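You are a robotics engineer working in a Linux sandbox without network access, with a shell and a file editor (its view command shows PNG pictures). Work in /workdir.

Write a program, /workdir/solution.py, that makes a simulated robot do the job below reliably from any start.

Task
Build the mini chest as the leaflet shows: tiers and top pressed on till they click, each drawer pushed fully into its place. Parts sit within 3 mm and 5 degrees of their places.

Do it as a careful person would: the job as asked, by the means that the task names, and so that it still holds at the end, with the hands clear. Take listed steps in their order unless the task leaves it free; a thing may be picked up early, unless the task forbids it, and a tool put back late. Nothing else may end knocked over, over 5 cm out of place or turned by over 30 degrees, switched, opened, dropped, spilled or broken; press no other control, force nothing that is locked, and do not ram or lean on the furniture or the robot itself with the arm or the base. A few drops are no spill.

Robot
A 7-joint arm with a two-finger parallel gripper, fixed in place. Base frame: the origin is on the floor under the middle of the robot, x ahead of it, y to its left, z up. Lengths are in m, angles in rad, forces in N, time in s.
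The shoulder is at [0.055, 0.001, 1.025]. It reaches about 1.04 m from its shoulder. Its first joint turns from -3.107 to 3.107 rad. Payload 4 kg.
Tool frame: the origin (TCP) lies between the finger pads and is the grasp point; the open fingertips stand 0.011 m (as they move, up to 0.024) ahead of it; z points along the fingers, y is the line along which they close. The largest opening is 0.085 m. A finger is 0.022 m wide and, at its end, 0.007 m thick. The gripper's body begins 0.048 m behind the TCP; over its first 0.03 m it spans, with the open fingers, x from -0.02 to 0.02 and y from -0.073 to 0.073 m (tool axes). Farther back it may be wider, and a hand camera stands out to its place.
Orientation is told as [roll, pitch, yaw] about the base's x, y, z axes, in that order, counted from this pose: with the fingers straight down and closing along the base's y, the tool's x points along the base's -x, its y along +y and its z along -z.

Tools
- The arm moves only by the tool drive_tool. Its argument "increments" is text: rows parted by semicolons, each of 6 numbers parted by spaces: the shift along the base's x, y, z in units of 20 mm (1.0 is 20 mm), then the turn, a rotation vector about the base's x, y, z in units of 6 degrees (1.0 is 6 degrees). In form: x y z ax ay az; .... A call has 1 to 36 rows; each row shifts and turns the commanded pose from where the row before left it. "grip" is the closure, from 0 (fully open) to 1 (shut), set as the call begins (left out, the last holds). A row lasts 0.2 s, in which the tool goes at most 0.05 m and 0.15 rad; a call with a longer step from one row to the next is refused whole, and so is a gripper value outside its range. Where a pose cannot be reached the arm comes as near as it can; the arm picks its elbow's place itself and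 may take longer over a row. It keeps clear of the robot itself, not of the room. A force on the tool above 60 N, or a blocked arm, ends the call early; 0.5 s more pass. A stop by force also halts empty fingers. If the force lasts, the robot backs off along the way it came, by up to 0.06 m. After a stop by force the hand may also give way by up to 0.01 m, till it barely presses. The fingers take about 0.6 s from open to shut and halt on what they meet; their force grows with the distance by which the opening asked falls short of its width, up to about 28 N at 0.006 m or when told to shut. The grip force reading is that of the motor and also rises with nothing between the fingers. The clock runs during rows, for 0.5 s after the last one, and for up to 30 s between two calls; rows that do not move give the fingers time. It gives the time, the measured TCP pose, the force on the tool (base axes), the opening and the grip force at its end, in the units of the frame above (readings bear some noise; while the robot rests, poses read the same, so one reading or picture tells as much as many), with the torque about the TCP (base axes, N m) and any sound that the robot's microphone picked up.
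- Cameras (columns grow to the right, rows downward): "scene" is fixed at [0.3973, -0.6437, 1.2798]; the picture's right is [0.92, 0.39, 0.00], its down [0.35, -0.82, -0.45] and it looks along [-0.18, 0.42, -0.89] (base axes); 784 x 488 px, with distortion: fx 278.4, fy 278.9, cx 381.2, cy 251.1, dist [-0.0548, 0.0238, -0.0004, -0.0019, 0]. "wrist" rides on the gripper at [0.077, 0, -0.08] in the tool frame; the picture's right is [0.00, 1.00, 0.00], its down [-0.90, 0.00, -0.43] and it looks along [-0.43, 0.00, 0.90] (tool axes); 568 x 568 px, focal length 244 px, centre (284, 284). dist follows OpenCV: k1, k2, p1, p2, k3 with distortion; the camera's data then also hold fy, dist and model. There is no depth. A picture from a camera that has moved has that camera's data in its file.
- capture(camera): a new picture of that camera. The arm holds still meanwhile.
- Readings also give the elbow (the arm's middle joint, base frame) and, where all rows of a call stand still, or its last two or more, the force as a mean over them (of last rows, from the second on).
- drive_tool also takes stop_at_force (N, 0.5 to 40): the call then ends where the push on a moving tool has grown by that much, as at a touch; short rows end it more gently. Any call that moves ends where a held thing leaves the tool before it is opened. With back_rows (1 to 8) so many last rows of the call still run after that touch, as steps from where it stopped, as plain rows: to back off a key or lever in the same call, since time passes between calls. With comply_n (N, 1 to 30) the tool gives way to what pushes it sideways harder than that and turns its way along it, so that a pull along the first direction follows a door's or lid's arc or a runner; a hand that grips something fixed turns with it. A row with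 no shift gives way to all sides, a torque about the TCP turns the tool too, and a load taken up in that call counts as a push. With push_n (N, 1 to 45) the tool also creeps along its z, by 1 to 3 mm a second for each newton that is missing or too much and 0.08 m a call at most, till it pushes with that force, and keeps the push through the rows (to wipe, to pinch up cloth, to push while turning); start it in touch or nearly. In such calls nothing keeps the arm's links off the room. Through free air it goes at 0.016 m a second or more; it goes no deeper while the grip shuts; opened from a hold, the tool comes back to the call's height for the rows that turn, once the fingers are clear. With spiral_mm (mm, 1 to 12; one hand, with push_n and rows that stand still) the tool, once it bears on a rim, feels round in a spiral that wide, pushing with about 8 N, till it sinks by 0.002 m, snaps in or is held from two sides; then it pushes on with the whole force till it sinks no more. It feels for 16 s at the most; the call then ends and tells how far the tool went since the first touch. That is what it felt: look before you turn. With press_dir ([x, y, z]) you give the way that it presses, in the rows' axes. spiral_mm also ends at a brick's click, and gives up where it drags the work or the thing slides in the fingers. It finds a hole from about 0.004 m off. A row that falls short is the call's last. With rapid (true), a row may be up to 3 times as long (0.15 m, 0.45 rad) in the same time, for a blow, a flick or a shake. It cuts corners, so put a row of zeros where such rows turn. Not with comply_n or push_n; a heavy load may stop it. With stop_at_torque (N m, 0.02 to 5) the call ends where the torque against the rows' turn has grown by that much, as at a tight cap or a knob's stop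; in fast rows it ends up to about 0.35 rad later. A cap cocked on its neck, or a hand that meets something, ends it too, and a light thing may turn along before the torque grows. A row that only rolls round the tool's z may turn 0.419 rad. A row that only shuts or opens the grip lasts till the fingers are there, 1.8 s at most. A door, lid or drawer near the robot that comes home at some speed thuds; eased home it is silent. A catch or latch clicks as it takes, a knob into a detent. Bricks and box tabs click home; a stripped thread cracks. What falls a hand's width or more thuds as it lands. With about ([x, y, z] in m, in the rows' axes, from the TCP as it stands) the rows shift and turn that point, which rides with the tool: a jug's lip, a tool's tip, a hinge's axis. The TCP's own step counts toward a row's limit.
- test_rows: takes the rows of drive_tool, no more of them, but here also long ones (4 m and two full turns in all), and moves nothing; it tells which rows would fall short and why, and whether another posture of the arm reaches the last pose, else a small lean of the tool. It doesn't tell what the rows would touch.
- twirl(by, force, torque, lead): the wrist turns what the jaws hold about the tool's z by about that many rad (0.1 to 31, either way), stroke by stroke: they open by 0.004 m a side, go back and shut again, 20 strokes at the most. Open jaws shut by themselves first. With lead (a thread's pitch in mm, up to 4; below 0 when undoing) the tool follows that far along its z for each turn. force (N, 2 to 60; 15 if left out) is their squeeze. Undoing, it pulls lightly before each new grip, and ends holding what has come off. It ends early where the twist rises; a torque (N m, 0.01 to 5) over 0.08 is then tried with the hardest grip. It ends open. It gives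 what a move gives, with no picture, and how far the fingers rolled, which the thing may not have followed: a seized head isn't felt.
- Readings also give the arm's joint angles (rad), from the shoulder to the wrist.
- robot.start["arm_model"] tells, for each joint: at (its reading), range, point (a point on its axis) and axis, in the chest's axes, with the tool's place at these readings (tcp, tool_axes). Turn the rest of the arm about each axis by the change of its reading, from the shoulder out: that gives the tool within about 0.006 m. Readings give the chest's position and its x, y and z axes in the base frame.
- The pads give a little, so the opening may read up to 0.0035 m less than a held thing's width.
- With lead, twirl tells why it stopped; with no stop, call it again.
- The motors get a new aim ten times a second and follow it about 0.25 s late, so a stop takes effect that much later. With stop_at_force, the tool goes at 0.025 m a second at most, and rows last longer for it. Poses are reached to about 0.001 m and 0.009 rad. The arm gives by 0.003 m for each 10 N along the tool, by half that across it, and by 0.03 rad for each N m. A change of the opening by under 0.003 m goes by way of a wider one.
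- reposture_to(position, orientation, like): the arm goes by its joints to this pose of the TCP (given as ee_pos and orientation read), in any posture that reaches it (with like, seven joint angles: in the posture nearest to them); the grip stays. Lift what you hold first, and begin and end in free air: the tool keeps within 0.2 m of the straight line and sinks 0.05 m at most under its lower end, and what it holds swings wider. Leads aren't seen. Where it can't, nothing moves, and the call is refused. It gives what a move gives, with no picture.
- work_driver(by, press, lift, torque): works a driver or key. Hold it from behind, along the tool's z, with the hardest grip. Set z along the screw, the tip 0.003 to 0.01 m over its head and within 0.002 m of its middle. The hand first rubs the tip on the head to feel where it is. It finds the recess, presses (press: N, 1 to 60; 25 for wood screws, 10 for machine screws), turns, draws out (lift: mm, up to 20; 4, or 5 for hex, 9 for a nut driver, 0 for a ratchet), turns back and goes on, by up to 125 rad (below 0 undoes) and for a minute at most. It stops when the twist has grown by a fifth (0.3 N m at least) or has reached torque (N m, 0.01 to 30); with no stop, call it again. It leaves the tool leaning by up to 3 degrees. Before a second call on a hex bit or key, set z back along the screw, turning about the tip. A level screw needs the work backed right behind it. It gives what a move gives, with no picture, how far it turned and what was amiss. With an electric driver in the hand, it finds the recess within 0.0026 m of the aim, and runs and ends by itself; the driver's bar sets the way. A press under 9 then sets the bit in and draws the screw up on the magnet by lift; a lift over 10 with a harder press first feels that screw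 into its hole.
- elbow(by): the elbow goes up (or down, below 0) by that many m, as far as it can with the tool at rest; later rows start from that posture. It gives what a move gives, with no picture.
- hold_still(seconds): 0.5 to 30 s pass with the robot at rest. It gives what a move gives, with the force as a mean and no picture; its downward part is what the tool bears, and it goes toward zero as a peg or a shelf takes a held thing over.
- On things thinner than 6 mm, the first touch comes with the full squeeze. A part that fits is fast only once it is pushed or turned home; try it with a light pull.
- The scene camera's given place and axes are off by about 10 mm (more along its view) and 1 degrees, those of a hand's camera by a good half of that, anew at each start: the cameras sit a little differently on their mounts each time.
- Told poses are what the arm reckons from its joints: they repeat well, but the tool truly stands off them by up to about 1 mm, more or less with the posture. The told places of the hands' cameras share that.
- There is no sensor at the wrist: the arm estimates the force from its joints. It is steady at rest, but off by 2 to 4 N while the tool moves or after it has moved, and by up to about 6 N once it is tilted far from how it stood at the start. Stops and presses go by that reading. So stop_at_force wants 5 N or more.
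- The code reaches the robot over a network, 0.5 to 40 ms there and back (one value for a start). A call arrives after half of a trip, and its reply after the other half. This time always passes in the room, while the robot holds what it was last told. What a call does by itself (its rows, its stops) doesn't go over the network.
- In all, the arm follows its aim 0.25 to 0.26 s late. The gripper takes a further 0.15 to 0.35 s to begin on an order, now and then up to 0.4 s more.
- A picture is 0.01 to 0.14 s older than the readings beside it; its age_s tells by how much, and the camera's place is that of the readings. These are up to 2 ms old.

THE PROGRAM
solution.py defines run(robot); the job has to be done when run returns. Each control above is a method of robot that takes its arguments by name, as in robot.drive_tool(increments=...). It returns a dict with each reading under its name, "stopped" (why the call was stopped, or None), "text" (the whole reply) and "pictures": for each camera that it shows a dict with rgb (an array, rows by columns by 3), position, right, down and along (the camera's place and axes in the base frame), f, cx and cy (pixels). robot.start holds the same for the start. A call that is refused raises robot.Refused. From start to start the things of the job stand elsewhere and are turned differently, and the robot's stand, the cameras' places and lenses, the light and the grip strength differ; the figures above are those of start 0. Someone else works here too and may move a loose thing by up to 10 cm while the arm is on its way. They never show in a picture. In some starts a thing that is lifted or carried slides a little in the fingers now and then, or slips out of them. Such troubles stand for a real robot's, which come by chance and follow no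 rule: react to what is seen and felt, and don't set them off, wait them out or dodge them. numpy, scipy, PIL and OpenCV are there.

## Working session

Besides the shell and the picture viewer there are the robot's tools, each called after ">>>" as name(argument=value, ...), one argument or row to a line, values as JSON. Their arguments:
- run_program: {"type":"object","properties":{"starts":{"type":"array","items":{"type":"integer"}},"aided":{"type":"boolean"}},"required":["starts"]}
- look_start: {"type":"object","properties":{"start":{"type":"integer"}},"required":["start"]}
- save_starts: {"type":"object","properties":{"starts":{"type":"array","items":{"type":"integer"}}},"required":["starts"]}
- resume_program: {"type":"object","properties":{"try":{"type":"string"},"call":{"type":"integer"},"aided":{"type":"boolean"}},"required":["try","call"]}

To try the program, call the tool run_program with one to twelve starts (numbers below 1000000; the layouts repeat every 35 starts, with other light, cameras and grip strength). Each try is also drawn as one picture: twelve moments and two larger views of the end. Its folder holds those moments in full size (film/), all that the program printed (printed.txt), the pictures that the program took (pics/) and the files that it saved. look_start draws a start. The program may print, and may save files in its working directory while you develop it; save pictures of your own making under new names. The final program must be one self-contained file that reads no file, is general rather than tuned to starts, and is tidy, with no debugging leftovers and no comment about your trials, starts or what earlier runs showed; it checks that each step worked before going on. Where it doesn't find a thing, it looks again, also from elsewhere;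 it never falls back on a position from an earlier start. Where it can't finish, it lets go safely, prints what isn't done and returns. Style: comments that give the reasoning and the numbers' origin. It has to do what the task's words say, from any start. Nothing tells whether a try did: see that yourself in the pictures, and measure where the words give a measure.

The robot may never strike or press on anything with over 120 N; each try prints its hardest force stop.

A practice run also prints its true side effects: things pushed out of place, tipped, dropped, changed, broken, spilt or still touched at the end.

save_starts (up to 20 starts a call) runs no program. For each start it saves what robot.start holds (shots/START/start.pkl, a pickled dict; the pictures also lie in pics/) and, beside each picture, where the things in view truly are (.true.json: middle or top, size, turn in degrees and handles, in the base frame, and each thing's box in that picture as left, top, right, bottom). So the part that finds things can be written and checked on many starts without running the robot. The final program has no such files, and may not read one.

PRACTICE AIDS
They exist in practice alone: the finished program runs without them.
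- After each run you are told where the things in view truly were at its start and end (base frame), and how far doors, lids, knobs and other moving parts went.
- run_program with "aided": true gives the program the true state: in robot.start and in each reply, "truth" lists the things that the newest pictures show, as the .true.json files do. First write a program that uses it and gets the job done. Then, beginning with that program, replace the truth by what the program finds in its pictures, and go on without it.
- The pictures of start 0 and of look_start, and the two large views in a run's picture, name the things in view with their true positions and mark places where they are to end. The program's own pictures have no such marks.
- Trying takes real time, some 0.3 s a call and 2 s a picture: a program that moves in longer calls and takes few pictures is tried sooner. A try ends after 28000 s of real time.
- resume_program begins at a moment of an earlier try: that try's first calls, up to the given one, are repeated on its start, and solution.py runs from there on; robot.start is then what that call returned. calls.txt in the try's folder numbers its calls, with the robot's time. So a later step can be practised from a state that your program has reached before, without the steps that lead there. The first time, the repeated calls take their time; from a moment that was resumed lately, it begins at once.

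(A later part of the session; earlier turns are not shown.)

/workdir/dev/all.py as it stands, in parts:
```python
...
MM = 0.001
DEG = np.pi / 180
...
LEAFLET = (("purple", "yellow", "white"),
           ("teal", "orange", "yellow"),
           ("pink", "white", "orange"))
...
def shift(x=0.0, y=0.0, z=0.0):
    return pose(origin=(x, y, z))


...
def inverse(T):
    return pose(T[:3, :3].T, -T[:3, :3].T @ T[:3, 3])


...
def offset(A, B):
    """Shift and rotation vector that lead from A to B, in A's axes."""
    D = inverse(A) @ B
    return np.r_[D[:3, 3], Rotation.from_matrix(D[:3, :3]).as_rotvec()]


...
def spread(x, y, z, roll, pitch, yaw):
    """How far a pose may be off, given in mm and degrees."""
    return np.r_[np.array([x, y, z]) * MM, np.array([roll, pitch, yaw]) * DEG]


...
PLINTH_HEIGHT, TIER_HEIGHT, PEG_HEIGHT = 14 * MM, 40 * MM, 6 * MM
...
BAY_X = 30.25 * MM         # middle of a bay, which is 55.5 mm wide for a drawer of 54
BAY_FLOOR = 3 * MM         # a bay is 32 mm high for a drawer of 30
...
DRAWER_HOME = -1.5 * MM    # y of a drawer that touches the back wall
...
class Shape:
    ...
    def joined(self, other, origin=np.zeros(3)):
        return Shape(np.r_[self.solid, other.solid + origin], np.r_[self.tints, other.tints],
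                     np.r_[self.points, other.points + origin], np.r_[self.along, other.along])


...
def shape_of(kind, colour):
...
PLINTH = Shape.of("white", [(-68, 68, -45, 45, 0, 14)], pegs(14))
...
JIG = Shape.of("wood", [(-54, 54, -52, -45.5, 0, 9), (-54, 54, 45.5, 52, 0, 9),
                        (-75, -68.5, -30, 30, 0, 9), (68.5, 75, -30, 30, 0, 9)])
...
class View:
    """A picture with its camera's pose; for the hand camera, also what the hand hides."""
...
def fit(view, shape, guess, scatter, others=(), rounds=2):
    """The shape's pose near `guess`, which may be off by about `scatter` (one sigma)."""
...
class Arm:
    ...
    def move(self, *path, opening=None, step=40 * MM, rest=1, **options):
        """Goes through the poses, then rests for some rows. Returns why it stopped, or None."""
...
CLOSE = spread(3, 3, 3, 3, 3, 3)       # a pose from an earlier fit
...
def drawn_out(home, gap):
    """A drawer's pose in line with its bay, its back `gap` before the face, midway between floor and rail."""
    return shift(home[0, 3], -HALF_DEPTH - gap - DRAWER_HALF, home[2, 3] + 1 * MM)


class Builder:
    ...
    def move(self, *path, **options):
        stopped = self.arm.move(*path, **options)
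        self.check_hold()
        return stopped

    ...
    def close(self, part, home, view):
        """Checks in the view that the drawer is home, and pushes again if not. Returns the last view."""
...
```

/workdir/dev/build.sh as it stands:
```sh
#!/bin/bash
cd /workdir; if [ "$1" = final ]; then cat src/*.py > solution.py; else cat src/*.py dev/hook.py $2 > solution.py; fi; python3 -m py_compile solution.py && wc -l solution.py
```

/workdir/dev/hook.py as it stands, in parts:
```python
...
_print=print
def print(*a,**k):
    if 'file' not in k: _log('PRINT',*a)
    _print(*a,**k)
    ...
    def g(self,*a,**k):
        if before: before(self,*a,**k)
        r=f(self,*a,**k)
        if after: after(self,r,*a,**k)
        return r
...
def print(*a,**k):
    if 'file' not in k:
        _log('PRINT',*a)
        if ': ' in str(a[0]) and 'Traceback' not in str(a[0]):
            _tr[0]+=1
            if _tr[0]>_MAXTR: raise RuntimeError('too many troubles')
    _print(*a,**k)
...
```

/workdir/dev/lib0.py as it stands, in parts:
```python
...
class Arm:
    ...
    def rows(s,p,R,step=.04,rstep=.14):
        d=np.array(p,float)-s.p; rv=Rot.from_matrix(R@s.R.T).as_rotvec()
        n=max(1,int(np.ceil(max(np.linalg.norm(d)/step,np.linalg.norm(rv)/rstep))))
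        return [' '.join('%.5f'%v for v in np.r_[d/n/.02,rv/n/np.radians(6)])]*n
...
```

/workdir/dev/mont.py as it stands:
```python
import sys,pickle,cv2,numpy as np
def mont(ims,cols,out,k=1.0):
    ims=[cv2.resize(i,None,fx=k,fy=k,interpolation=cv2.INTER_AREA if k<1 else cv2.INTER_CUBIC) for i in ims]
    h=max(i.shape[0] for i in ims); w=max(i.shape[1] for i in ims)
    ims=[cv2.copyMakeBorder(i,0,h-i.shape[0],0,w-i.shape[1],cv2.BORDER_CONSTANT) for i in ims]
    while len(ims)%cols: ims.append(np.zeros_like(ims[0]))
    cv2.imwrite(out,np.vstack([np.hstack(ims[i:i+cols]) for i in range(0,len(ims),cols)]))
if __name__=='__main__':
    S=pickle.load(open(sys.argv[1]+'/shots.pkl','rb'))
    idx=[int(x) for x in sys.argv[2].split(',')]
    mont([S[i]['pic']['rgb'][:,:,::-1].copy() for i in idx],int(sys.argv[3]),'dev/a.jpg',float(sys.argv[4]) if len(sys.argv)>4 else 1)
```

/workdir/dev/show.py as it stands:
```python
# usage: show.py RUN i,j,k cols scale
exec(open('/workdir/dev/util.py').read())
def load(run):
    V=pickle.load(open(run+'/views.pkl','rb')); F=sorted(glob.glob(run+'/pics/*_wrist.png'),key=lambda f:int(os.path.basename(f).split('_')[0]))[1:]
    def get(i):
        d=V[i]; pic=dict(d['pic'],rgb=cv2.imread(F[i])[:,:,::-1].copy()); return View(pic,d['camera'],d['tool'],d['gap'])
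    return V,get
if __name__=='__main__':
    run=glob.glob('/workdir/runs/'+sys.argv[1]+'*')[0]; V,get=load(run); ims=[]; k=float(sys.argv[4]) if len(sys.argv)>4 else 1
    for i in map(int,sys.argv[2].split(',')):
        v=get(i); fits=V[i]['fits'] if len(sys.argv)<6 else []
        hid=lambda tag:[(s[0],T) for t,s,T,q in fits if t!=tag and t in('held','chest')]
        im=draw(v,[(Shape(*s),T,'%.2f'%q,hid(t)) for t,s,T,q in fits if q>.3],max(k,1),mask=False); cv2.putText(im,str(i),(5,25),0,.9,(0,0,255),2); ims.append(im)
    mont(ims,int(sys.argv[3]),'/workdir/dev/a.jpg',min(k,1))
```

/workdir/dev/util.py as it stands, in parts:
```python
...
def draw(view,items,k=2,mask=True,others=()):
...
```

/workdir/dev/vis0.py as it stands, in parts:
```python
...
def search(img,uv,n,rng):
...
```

```bash
cd /workdir; cat > dev/ent.py <<'E'
import re,sys,glob,numpy as np
np.set_printoptions(suppress=True,precision=1,linewidth=200)
def six(s): return np.array([float(x) for x in s.replace('|',' ').split()])
for f in sorted(sum([glob.glob('runs/%s*/log.txt'%a) for a in sys.argv[1:]],[])):
    out=[];step=None;last=None;prev='';rows=[]
    L=open(f).read().split('\n')
    for i,l in enumerate(L):
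        m=re.search(r'STEP (\w+) drawer of row (\d)',l)
        if m: step=m[1][0]+m[2]; rows.append([step,[]])
        m=re.search(r'chest q ([\d.]+) vis ([\d.]+) \((.*?)\)',l)
        if m:
            c=six(m[3]); h=re.search(r'held q ([\d.]+).*?\((.*?)\) in chest \((.*?)\)',L[i-1])
            if not h: last=c
            elif step and last is not None:
                hc=six(h[3]); kind='S' if hc[1]<-92 else 'i'
                rows[-1][1].append((kind,float(m[2]),c-last,six(h[2])))
    s=f.split('/')[1][4:].ljust(8)
    for st,r in rows:
        S=[x for x in r if x[0]=='S']; I=[x for x in r if x[0]=='i']
        if S: s+=' |%s%s %4.1f %4.1f %4.1f t%4.1f'%(st,'*%d'%len(S) if len(S)>1 else '  ',*S[0][2][:3],I[0][2][3] if I else 9)
    print(s)
E
python3 dev/ent.py 024 026 027
```

```text
start10  |l1    0.2  0.5  0.4 t 1.4
start11 
start12  |l1   -0.3 -0.1  0.2 t 0.1 |r1   -0.8 -0.1  0.1 t 0.5 |l2   -0.1 -0.1  0.3 t-0.2 |r2   -0.2  0.4  0.5 t-0.4 |l3    0.3  0.0  0.6 t-1.1 |r3   -0.2  0.6  0.2 t-0.8
start13  |l1   -0.1  0.0  0.0 t-0.4 |r1*2 -0.3 -0.3  0.1 t 0.5 |l2    0.1 -0.1  0.4 t 0.1 |r2    0.1  0.2  0.4 t 0.6 |l3*2 -0.4  0.2 -0.2 t-1.0
start14 
start15 
start16 
start2  
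start5   |l1    1.2 -0.2 -0.1 t-0.3 |r1    0.4 -0.3 -0.1 t 0.4 |l2    0.6  0.8  0.8 t-1.1
start7   |l1   -0.3  0.3  0.2 t 0.0 |r1   -0.4  0.0  0.3 t-0.1 |l2   -0.3  0.2  0.4 t-0.3 |r2   -0.4  0.4  0.2 t-0.2 |l3   -0.2 -0.2  0.4 t-0.9 |r3    0.1  0.2  0.1 t-1.3
start8   |l1   -0.5  0.0  0.3 t 2.0 |r1   -0.2 -0.4 -0.2 t 0.7 |l2    0.4 -0.4 -0.5 t-1.0 |r2    0.2 -0.4  0.4 t 0.2 |l3    0.3 -0.2  0.0 t-1.3 |r3   -0.1  0.0  0.8 t-1.9
start9  
start11  |l1   -0.4  0.3  1.3 t 0.2 |r1   -0.8  0.3  0.2 t-0.4 |l2*3 -1.0  0.2  0.3 t-0.5
start13  |l1   -0.3 -0.4  0.4 t 0.4 |r1   -0.1 -0.2 -0.1 t-0.2 |l2    0.2  0.3 -0.4 t-0.3 |r2    0.3 -0.1  0.2 t-0.7 |l3   -0.5 -0.1  0.5 t-0.9 |r3   -0.4 -0.2  0.8 t-1.6
start16  |l1    0.2  0.1  0.4 t-0.2 |r1   -0.1  0.0  0.3 t 0.0 |l2    0.4  0.2  0.0 t-0.9 |r2   -0.2 -0.9  0.1 t-0.3 |l3    0.1 -0.7  0.7 t-0.5 |r3    0.7 -0.5  1.0 t-1.4
start17 
start18  |l1    0.4  0.3  0.3 t-0.1 |r1    0.0 -0.5  0.0 t 0.3 |l2   -0.3  0.1  0.3 t-0.1 |r2   -0.3  0.1  0.1 t 0.1 |l3   -0.1  0.9 -0.2 t-0.2 |r3    0.3  0.0 -0.4 t-0.4
start19  |l1    0.3  0.8  0.0 t 0.8 |r1    0.1 -0.2  0.1 t 1.2 |l2    0.6  0.5 -0.7 t-0.2 |r2   -0.7 -0.3  0.6 t-0.2 |l3    0.3  0.5 -0.1 t-0.3 |r3*5  0.0  0.7  0.2 t-1.2
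start20  |l1    0.2  0.4  0.2 t 0.1 |r1    0.3  0.0  0.6 t-0.2 |l2    0.2  0.1 -0.5 t-0.1 |r2   -0.2  0.6 -0.6 t-1.0 |l3    0.2  0.2  0.6 t-0.6 |r3    0.3 -0.9  1.4 t-0.8
start21  |l1    0.2  0.3  0.1 t-0.1 |r1    0.1  0.0  0.3 t 0.1 |l2    0.0  0.2  0.2 t-1.0 |r2   -0.2  0.0  0.4 t 0.0 |l3   -0.2 -0.9  1.0 t-1.2 |r3   -0.1  0.1  0.6 t-0.5
start24  |l1   -0.4  0.2  0.0 t-0.3 |r1   -0.3  0.2  0.3 t 0.1 |l2   -0.2  0.8 -0.1 t-0.5 |r2    0.1  0.9 -0.1 t-1.4 |l3   -0.3 -0.1 -0.2 t-0.6 |r3    0.1 -0.4  0.3 t-0.8
start25  |l1   -0.2 -0.1  0.5 t-0.3 |r1   -0.5  0.2  0.3 t-0.1 |l2   -0.3 -0.1 -0.4 t-1.3 |r2   -0.2 -0.3  0.2 t 0.4 |l3*2 -0.6  0.5  0.3 t-0.6 |r3*2  0.2 -1.4  0.8 t-1.0
start26  |l1   -0.5  0.1  0.1 t 0.0 |r1   -0.8  0.1  0.1 t 0.4 |l2   -0.1  0.2  0.0 t 0.1 |r2   -0.5  0.4 -0.9 t-0.4 |l3   -0.5  0.3  0.3 t-0.5 |r3*2  0.0  0.1  0.3 t-1.7
start9   |l1    0.3  0.0  0.5 t-0.2 |r1*2 -0.3  0.1 -0.1 t-1.5 |l2    0.1  0.1 -0.2 t-0.4
start0   |l1   -0.1  0.3  0.5 t 0.6 |r1   -0.2 -0.3 -0.1 t 0.1 |l2   -0.1  0.1 -0.1 t 0.7 |r2   -0.1  0.1  0.0 t-1.3 |l3   -0.3  0.3  0.5 t-1.7 |r3*2  0.2 -0.2  0.3 t-1.0
start11  |l1   -0.5 -0.2  0.8 t 0.1 |r1   -1.3  0.5  0.4 t 0.1 |l2   -0.2  1.0  0.3 t-0.4 |r2   -0.5  0.6  0.1 t-0.8 |l3    0.2 -0.2  0.4 t-1.0 |r3*6 -0.4 -0.1  0.8 t-2.0
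start17  |l1   -0.4  0.2  0.5 t 0.4 |r1   -0.1 -0.2  0.2 t 0.0 |l2   -0.2  0.2  0.4 t-0.1 |r2   -0.4  0.5  0.2 t 0.5 |l3   -0.1  0.6  0.8 t-0.9 |r3*4 -0.2 -0.6  0.3 t-1.9
start19  |l1    0.4  1.0  0.0 t 0.8 |r1    0.3 -1.8  0.3 t-1.4 |l2    0.7  0.2  0.1 t 0.1 |r2    0.1 -0.1  0.6 t 0.0 |l3    0.6  1.0  0.3 t-1.2 |r3   -0.2  1.2 -0.3 t-1.9
start22  |l1    0.2  0.4  0.2 t 0.0 |r1   -0.1  0.4  0.0 t 0.1 |l2   -0.2  0.3  0.0 t 0.2 |r2   -0.2  0.1  0.6 t-0.3 |l3    0.2  0.6  0.2 t-1.2 |r3*12 -0.6  0.3  0.0 t-1.8
start9   |l1    0.0 -0.1  0.4 t-0.2 |r1   -0.3 -0.1  0.5 t-0.5 |l2    0.0  0.3  0.2 t 0.0
```

```bash
cd /workdir; export OMP_NUM_THREADS=1; python3 dev/show.py 027_start22 49,50 2 1.6; grep -n "" runs/027_start22/calls.txt | awk -F: '{print $0}' | sed -n 352,372p | cut -c1-150
```

```text
352:352 603.3 s drive_tool
353:353 604.2 s drive_tool
354:354 605.9 s drive_tool
355:355 606.0 s capture
356:356 607.6 s drive_tool
357:357 607.6 s capture
358:358 607.9 s test_rows
359:359 608.8 s drive_tool
360:360 609.8 s drive_tool
361:361 610.7 s drive_tool
362:362 612.4 s drive_tool
363:363 612.5 s capture
364:364 614.1 s drive_tool
365:365 614.1 s capture
366:366 614.4 s test_rows
367:367 615.4 s drive_tool
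368:368 616.3 s drive_tool
369:369 617.2 s drive_tool
370:370 618.9 s drive_tool
371:371 619.0 s capture
372:372 620.6 s drive_tool
```

View /workdir/dev/a.jpg

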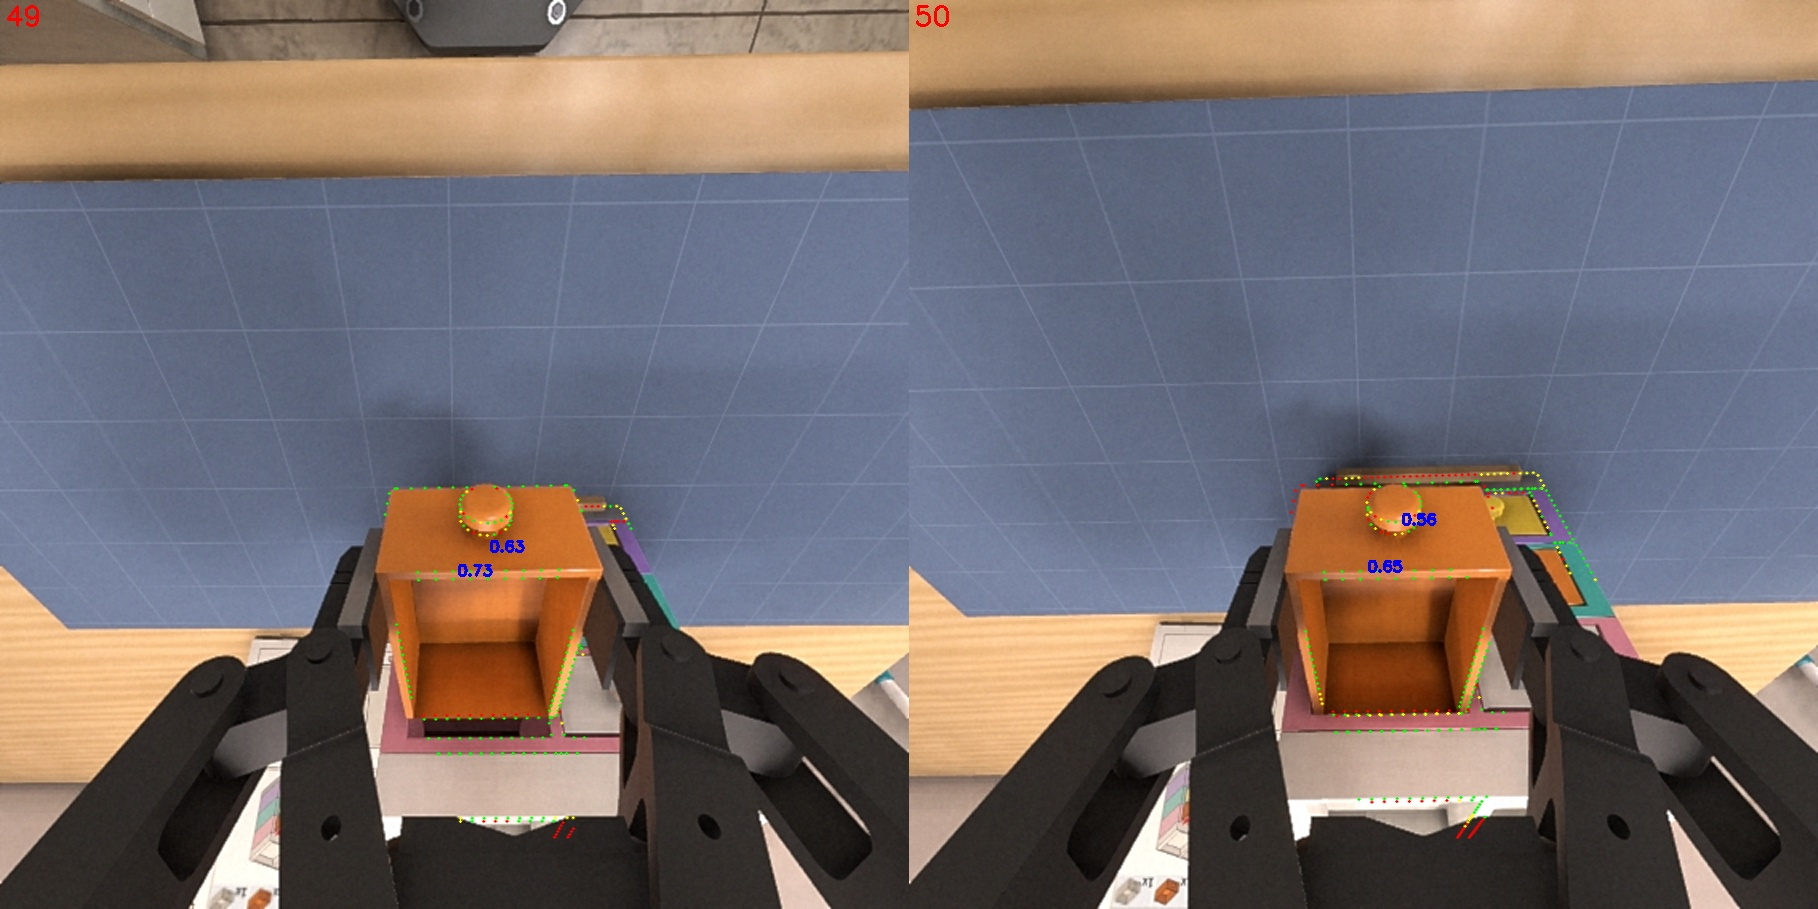

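```bash
cd /workdir; export OMP_NUM_THREADS=1; grep -E " (580|582|583)\.[0-9] s" runs/027_start22/calls.txt; cat > dev/mkx.py <<'E'
exec(open('/workdir/dev/util.py').read())
run,iv,il,side,row=sys.argv[1],int(sys.argv[2]),int(sys.argv[3]),int(sys.argv[4]),int(sys.argv[5])
V=pickle.load(open(run+'/views.pkl','rb')); d=V[iv]
mount=inverse(d['tool'])@d['camera']; F={t:T for t,s,T,q in d['fits']}; L={t:T for t,s,T,q in V[il]['fits']}
open('/workdir/dev/x6.py','w').write(f'''
def run(robot):
    Arm.move=_mv; Arm.view=_view; Arm.can_follow=_cf; Arm._listen=_li
    robot.start["pictures"]=robot.capture(camera="wrist")["pictures"]; arm=Arm(robot); f=open('x.txt','w')
    arm.mount=np.array({mount.tolist()}); chest=np.array({L['chest'].tolist()}); held=np.array({(inverse(d['tool'])@F['held']).tolist()})
    home=shift({side}*BAY_X,DRAWER_HOME,PLINTH_HEIGHT+{row}*TIER_HEIGHT+BAY_FLOOR); out=[]
    tool=lambda gap,x,z: chest@shift(x*MM,0,z*MM)@drawn_out(home,gap*MM)@inverse(held)
    def snap(tag):
        r=robot.capture(camera="wrist"); p=r["pictures"]["wrist"]
        t=[(x['name'],x['centre'],x.get('tilt')) for x in r.get('truth',{{}}).get('things',[]) if 'top' in x['name']] if isinstance(r.get('truth'),dict) else [(x['name'],x['centre'],x.get('tilt')) for x in r.get('truth',[]) if 'top' in x['name']]
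        out.append((tag,dict(p),arm.tool,arm.gap)); _print(tag,np.round(offset(chest@drawn_out(home,0),arm.tool@held)[:3]*1000,1),np.round(chest[:3,:3].T@np.array(arm.reading['ft_force']),1),t,arm.reading['stopped'],file=f)
    for x,z in ((0,0),(0,-1),(0,-2),(0,-3),(0,1),(0,2),(-1,-1),(1,-1),(-2,-1),(2,-1)):
        for gap in (9,6,3): arm.move(tool(gap,x,z),step=10*MM)
        snap((x,z,3))
        arm.move(tool(-6,x,z),stop_at_force=6,step=2*MM); snap((x,z,-6))
        arm.move(tool(9,x,z),step=5*MM)
    _pk.dump((out,arm.mount,chest,held,home),open('x.pkl','wb')); f.close()
''')
E
python3 dev/mkx.py runs/027_start22 49 47 1 2; grep -n "view 47" -A3 runs/027_start22/log.txt; dev/build.sh dev dev/x6.py
```

```text
323 580.5 s drive_tool
324 582.0 s drive_tool
325 582.0 s capture
326 582.3 s test_rows
327 583.2 s drive_tool
529: 564.8 view 47
530- 564.8     chest q 0.60 vis 0.95 (0.3 0.6 1.2 | -0.1 -0.0 -0.1)
531- 564.8 OUT white drawer -1.2 fill 0.97
532- 564.8 STEP right drawer of row 3 cpu 54 wall 550
1711 solution.py
```

>>> resume_program(
  try="027_start22",
  call=324,
  aided=true,
)

```text
start 22: the program ran to its end; ended at 641 s after 71 calls; force stops 0; side effects: mc drawer6 is still touched; picture: runs/028_start22/film.png
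truly, at the start (base frame, m): little yellow drawer middle [0.26, -0.76, 0.742], turned -22.0 degrees; little white drawer middle [0.393, -0.258, 0.744], turned -138.0 degrees; little orange drawer middle [0.521, -0.208, 0.744], turned -44.0 degrees; little yellow drawer middle [0.493, -0.08, 0.744], turned -139.0 degrees; little white drawer middle [-0.004, -0.573, 0.743], turned 116.0 degrees; little orange drawer middle [0.097, -0.473, 0.744], turned -44.0 degrees; purple drawer tier middle [0.252, -0.371, 0.752], turned -121.0 degrees; teal drawer tier middle [0.66, -0.245, 0.752], turned -135.0 degrees; pink drawer tier middle [0.308, -0.56, 0.752], turned -40.0 degrees; trinket top middle [0.544, -0.339, 0.738], turned -45.0 degrees; blue project board middle [0.378, -0.4, 0.729], turned -135.0 degrees; drawer plinth middle [0.421, -0.442, 0.739], turned -135.0 degrees; mini chest leaflet middle [0.568, -0.622, 0.853], turned -138.0 degrees
truly, at the end (base frame, m): little yellow drawer middle [0.395, -0.459, 0.801], turned -135.0 degrees; little white drawer middle [0.437, -0.416, 0.842], turned -135.0 degrees; little orange drawer middle [0.438, -0.416, 0.801], turned -135.0 degrees; little yellow drawer middle [0.437, -0.417, 0.761], turned -135.0 degrees; little white drawer middle [0.395, -0.459, 0.761], turned -135.0 degrees; little orange drawer middle [0.328, -0.394, 0.842], turned -135.0 degrees; purple drawer tier middle [0.421, -0.443, 0.766], turned -135.0 degrees; teal drawer tier middle [0.421, -0.443, 0.806], turned -135.0 degrees; pink drawer tier middle [0.421, -0.443, 0.846], turned -135.0 degrees; trinket top middle [0.421, -0.443, 0.872], turned 45.0 degrees; blue project board middle [0.378, -0.4, 0.729], turned -135.0 degrees; drawer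 plinth middle [0.421, -0.443, 0.739], turned -135.0 degrees; mini chest leaflet middle [0.568, -0.622, 0.853], turned -138.0 degrees
```

```bash
cd /workdir; ls runs/028_start22; cat runs/028_start22/x.txt | cut -c1-200
```

```text
calls.txt
film
film.png
log.txt
pics
printed.txt
solution.py
x.pkl
x.txt
(0, 0, 3) [ 0.  -2.9  0.5] [-2.7 -1.3  1. ] [('trinket top', [0.421, -0.443, 0.872], 0)] None
(0, 0, -6) [-0.1  6.2 -0. ] [-1.1 -1.  -0.2] [('trinket top', [0.421, -0.443, 0.872], 0)] None
(0, -1, 3) [-0.  -2.6 -1.1] [-0.8  0.2  0.3] [('trinket top', [0.421, -0.443, 0.872], 0)] None
(0, -1, -6) [ 0.3  5.4 -0.9] [-3.  -1.   0.8] [('trinket top', [0.421, -0.443, 0.872], 0)] None
(0, -2, 3) [-0.3 -2.7 -1.8] [-1.6 -1.6 -0.7] [('trinket top', [0.421, -0.443, 0.872], 0)] None
(0, -2, -6) [ 0.2  6.9 -1.4] [ 0.1 -1.3  2.3] [('trinket top', [0.421, -0.443, 0.872], 0)] None
(0, -3, 3) [-0.4 -2.8 -2.8] [ 0.4 -2.  -1.8] [('trinket top', [0.421, -0.443, 0.872], 0)] None
(0, -3, -6) [-0.2 -1.  -3.3] [-1.8 -2.5 -0. ] [('trinket top', [0.421, -0.443, 0.872], 0)] stopped in row 4: the force on the tool changed by as much as was asked; the commanded pose now lies on the r
(0, 1, 3) [ 0.3 -2.8  0.8] [-2.1 -1.1 -0.1] [('trinket top', [0.421, -0.443, 0.872], 0)] None
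(0, 1, -6) [-0.   6.3  0.3] [-1.6 -0.6 -1.2] [('trinket top', [0.421, -0.443, 0.872], 0)] None
(0, 2, 3) [ 0.1 -3.1  1.9] [-1.5 -1.6 -1.2] [('trinket top', [0.421, -0.443, 0.872], 0)] None
(0, 2, -6) [-0.1  5.8  1.1] [-2.4 -0.3 -3. ] [('trinket top', [0.421, -0.443, 0.873], 0)] None
(-1, -1, 3) [-0.5 -2.3 -1.3] [-1.1 -0.   1.1] [('trinket top', [0.42, -0.442, 0.872], 0)] None
(-1, -1, -6) [-1.4  6.2 -0.9] [-1.  -0.1  0.5] [('trinket top', [0.42, -0.442, 0.872], 0)] None
(1, -1, 3) [ 0.9 -2.7 -0.5] [ 0.8 -1.1  0.7] [('trinket top', [0.42, -0.442, 0.872], 0)] None
(1, -1, -6) [ 0.4  5.9 -1.1] [-2.4 -0.3 -0.5] [('trinket top', [0.42, -0.443, 0.872], 0)] None
(-2, -1, 3) [-2.2 -2.5 -1.3] [-0.  -1.4 -0.6] [('trinket top', [0.42, -0.442, 0.872], 0)] None
(-2, -1, -6) [-1.5  5.6 -1. ] [ 1.  -2.  -0.1] [('trinket top', [0.421, -0.443, 0.872], 0)] None
(2, -1, 3) [ 1.7 -3.  -1.7] [-0.1 -0.6 -0.1] [('trinket top', [0.421, -0.442, 0.872], 0)] None
(2, -1, -6) [ 2.3 -0.2 -1.5] [-1.2 -1.6 -0.4] [('trinket top', [0.421, -0.443, 0.872], 0)] stopped in row 5: the force on the tool changed by as much as was asked; the commanded pose now lies on the r
```

```bash
cd /workdir; export OMP_NUM_THREADS=1; cat > dev/t23.py <<'E'
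exec(open('/workdir/dev/util.py').read())
np.set_printoptions(suppress=True,precision=1)
out,mount,chest,held,home=pickle.load(open('runs/028_start22/x.pkl','rb'))
built=PLINTH
for i,r in enumerate(LEAFLET): built=built.joined(shape_of('tier',r[0]),np.array([0,0,.014+.04*i]))
built=built.joined(shape_of('top','white'),np.array([0,0,.134]))
D=shape_of('drawer','orange')
dr=[(D.solid,chest@shift(s*BAY_X,DRAWER_HOME,.017+.04*r)) for r in range(3) for s in (-1,1)][:5]
ims=[]
for tag,p,tool,gap in out:
    v=View(p,tool@mount,tool,gap); o=dr+[(JIG.solid,chest),(D.solid,tool@held)]
    f=fit(v,built,chest,spread(1,2,2,3,.5,1),o); g=fit(v,built,chest,spread(1.5,1.2,1.2,.15,.15,.4),o)
    a=offset(chest,f.pose); b=offset(chest,g.pose)
    h=fit(v,D,tool@held,CLOSE,[(built.solid,chest)]); c=offset(tool@held,h.pose)
    print(tag,'%.2f'%f.quality,a[:3]*1000,a[3:]/DEG,'| %.2f'%g.quality,b[:3]*1000,'| held %.2f'%h.quality,c[:3]*1000,c[3:]/DEG, 'age',p.get('age_s'))
    if tag in((0,0,3),(0,0,-6)): ims.append(draw(v,[(built,chest,'',o)],4,mask=False)[1050:2150,850:1750])
cv2.imwrite('dev/a.jpg',np.hstack(ims))
E
python3 dev/t23.py
```

```text
(0, 0, 3) 0.55 [-0.1 -1.1 -2.8] [-2.3 -0.1  0.1] | 0.53 [-0.1  0.5 -0.1] | held 0.71 [ 0.2 -0.8  0.3] [-0.2 -0.3  0. ] age 0.048
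(0, 0, -6) 0.55 [-0.3 -0.3 -2.6] [-1.8 -0.4  0.3] | 0.52 [ 0.6 -0.9  0.3] | held 0.68 [0.2 0.4 0.4] [ 0.8 -0.2 -0.4] age 0.043
(0, -1, 3) 0.68 [ 0.2 -1.1 -1.8] [-1.5  0.1  0.4] | 0.68 [ 0.9 -1.2  0.3] | held 0.71 [ 0. -0.  0.] [-0. -0. -0.] age 0.026
(0, -1, -6) 0.58 [-0.6  0.2 -2.5] [-1.6 -0.2  0.2] | 0.58 [ 0.3 -0.3  0. ] | held 0.69 [ 0.4 -0.2  0.5] [ 0.5 -0.9 -0.4] age 0.022
(0, -2, 3) 0.62 [-0.  -1.7 -1.7] [-1.6  0.2  0.3] | 0.64 [ 1.1 -2.3  0.8] | held 0.70 [ 0.  -0.1  0.1] [-0. -0. -0.] age 0.029
(0, -2, -6) 0.53 [-0.6 -0.2 -3.5] [-2.5 -0.4 -0.1] | 0.52 [ 1.  -1.3  0.6] | held 0.75 [0.2 0.4 0.4] [ 0.7 -0.1 -0.4] age 0.034
(0, -3, 3) 0.65 [ 0.3 -1.6 -1.1] [-1.5 -0.2 -0.5] | 0.63 [ 0.1 -0.5  0.4] | held 0.70 [ 0.  -0.1  0. ] [-0.  0. -0.] age 0.041
(0, -3, -6) 0.66 [ 0.7 -2.1 -0.4] [-1.   0.3  0.5] | 0.59 [ 1.1 -1.7  0.7] | held 0.72 [ 0.  -0.2  0.1] [-0.  0. -0.] age 0.045
(0, 1, 3) 0.50 [-0.7 -1.2 -4.3] [-3.4 -0.2 -0.5] | 0.55 [ 1.  -1.7  0.7] | held 0.71 [ 0.2 -0.7  0.3] [-0.2 -0.3 -0.1] age 0.03
(0, 1, -6) 0.55 [-0.5 -0.7 -2.8] [-2.1 -0.3 -0.2] | 0.50 [ 0.8 -1.6  0.7] | held 0.73 [0.2 0.4 0.4] [ 0.7 -0.1 -0.4] age 0.025
(0, 2, 3) 0.54 [-0.7  0.6 -2.4] [-1.4 -0.2  0.2] | 0.52 [ 0.3 -0.2  0. ] | held 0.71 [ 0.5 -0.9  0.4] [-0.1 -0.9 -0.1] age 0.042
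(0, 2, -6) 0.60 [ 0.1 -0.  -2.2] [-1.9 -0.5  0.4] | 0.52 [ 0.8 -0.   1. ] | held 0.70 [ 0.5 -0.8  0.5] [ 0.  -0.9 -0.1] age 0.037
(-1, -1, 3) 0.62 [-0.1 -1.5 -1.9] [-1.5  0.   0.5] | 0.62 [ 0.4 -1.2 -0.2] | held 0.71 [ 0.1 -0.2  0.1] [-0.  -0.  -0.1] age 0.044
(-1, -1, -6) 0.55 [-0.4 -1.3 -2.6] [-2.  -0.3 -0.5] | 0.52 [ 0.3 -1.3 -0.1] | held 0.70 [ 0.5 -0.6  0.5] [ 0.3 -0.9 -0.2] age 0.039
(1, -1, 3) 0.66 [-0.3 -1.9 -2.2] [-1.7 -0.   0.4] | 0.64 [ 0.  -1.3 -0.2] | held 0.72 [ 0.1 -0.1  0.1] [-0.  -0.  -0.1] age 0.022
(1, -1, -6) 0.58 [-0.4 -0.8 -2.3] [-1.7 -0.4  0.4] | 0.56 [ 0.4 -1.3  0.3] | held 0.70 [ 0.5 -0.4  0.6] [ 0.5 -0.9 -0.3] age 0.051
(-2, -1, 3) 0.60 [ 0.1 -1.5 -2.4] [-2.   0.   0.5] | 0.60 [ 0.9 -1.3 -0.1] | held 0.71 [ 0.1 -0.2  0.1] [-0.1  0.  -0.1] age 0.035
(-2, -1, -6) 0.57 [-0.5 -0.7 -2. ] [-1.6 -0.3  0.2] | 0.53 [-0.3 -0.2 -0.1] | held 0.71 [ 0.5 -0.3  0.6] [ 0.4 -0.8 -0.4] age 0.03
(2, -1, 3) 0.67 [-0. -1. -2.] [-1.3 -0.4 -0.1] | 0.65 [ 0.1 -1.  -0.2] | held 0.71 [ 0.1 -0.1  0. ] [-0.1  0.  -0.1] age 0.038
(2, -1, -6) 0.63 [-0.  -0.9 -2.4] [-2.2 -0.3 -0.3] | 0.61 [-0.2  0.6  0.1] | held 0.73 [ 0.2 -0.4  0.2] [-0.1 -0.2 -0.1] age 0.024
```

View /workdir/dev/a.jpg

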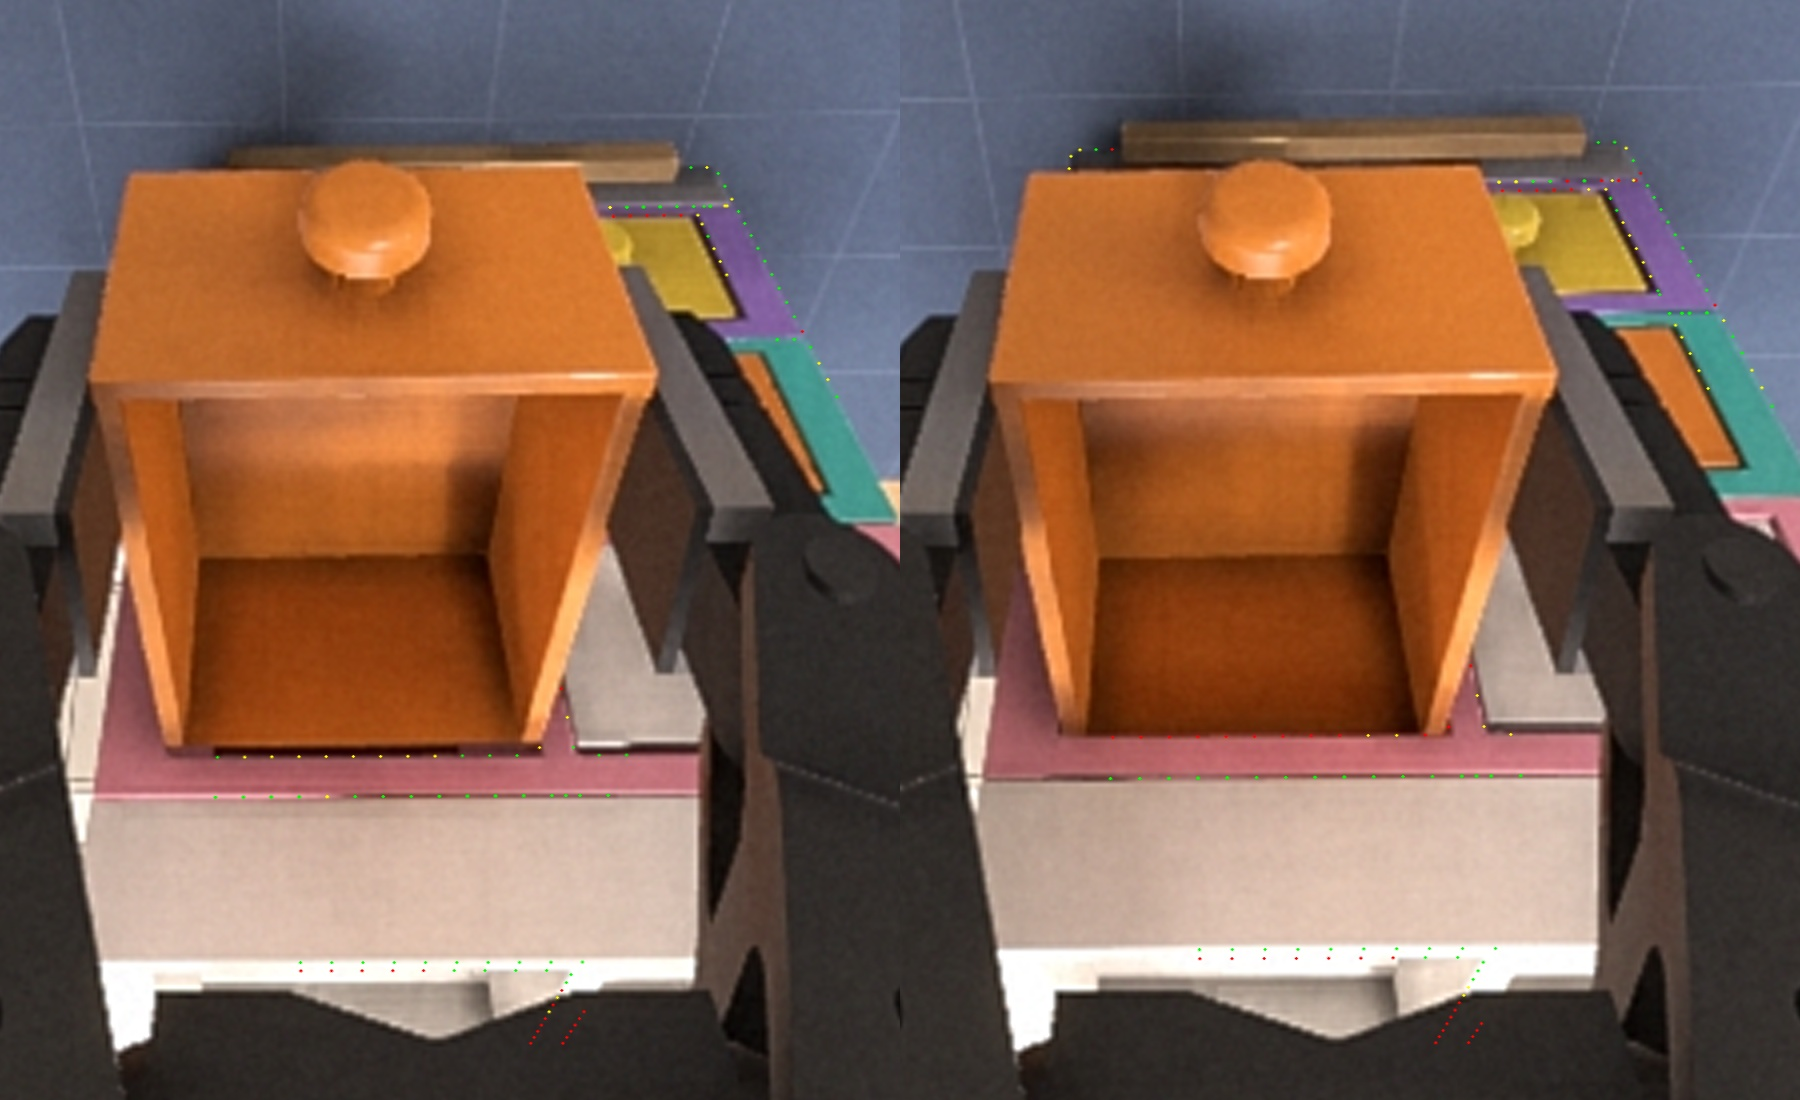

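```bash
cd /workdir; export OMP_NUM_THREADS=1; python3 dev/show.py 027_start9 0,1,2,3,4,5 3 0.9 raw
```

```text
(no output)
```

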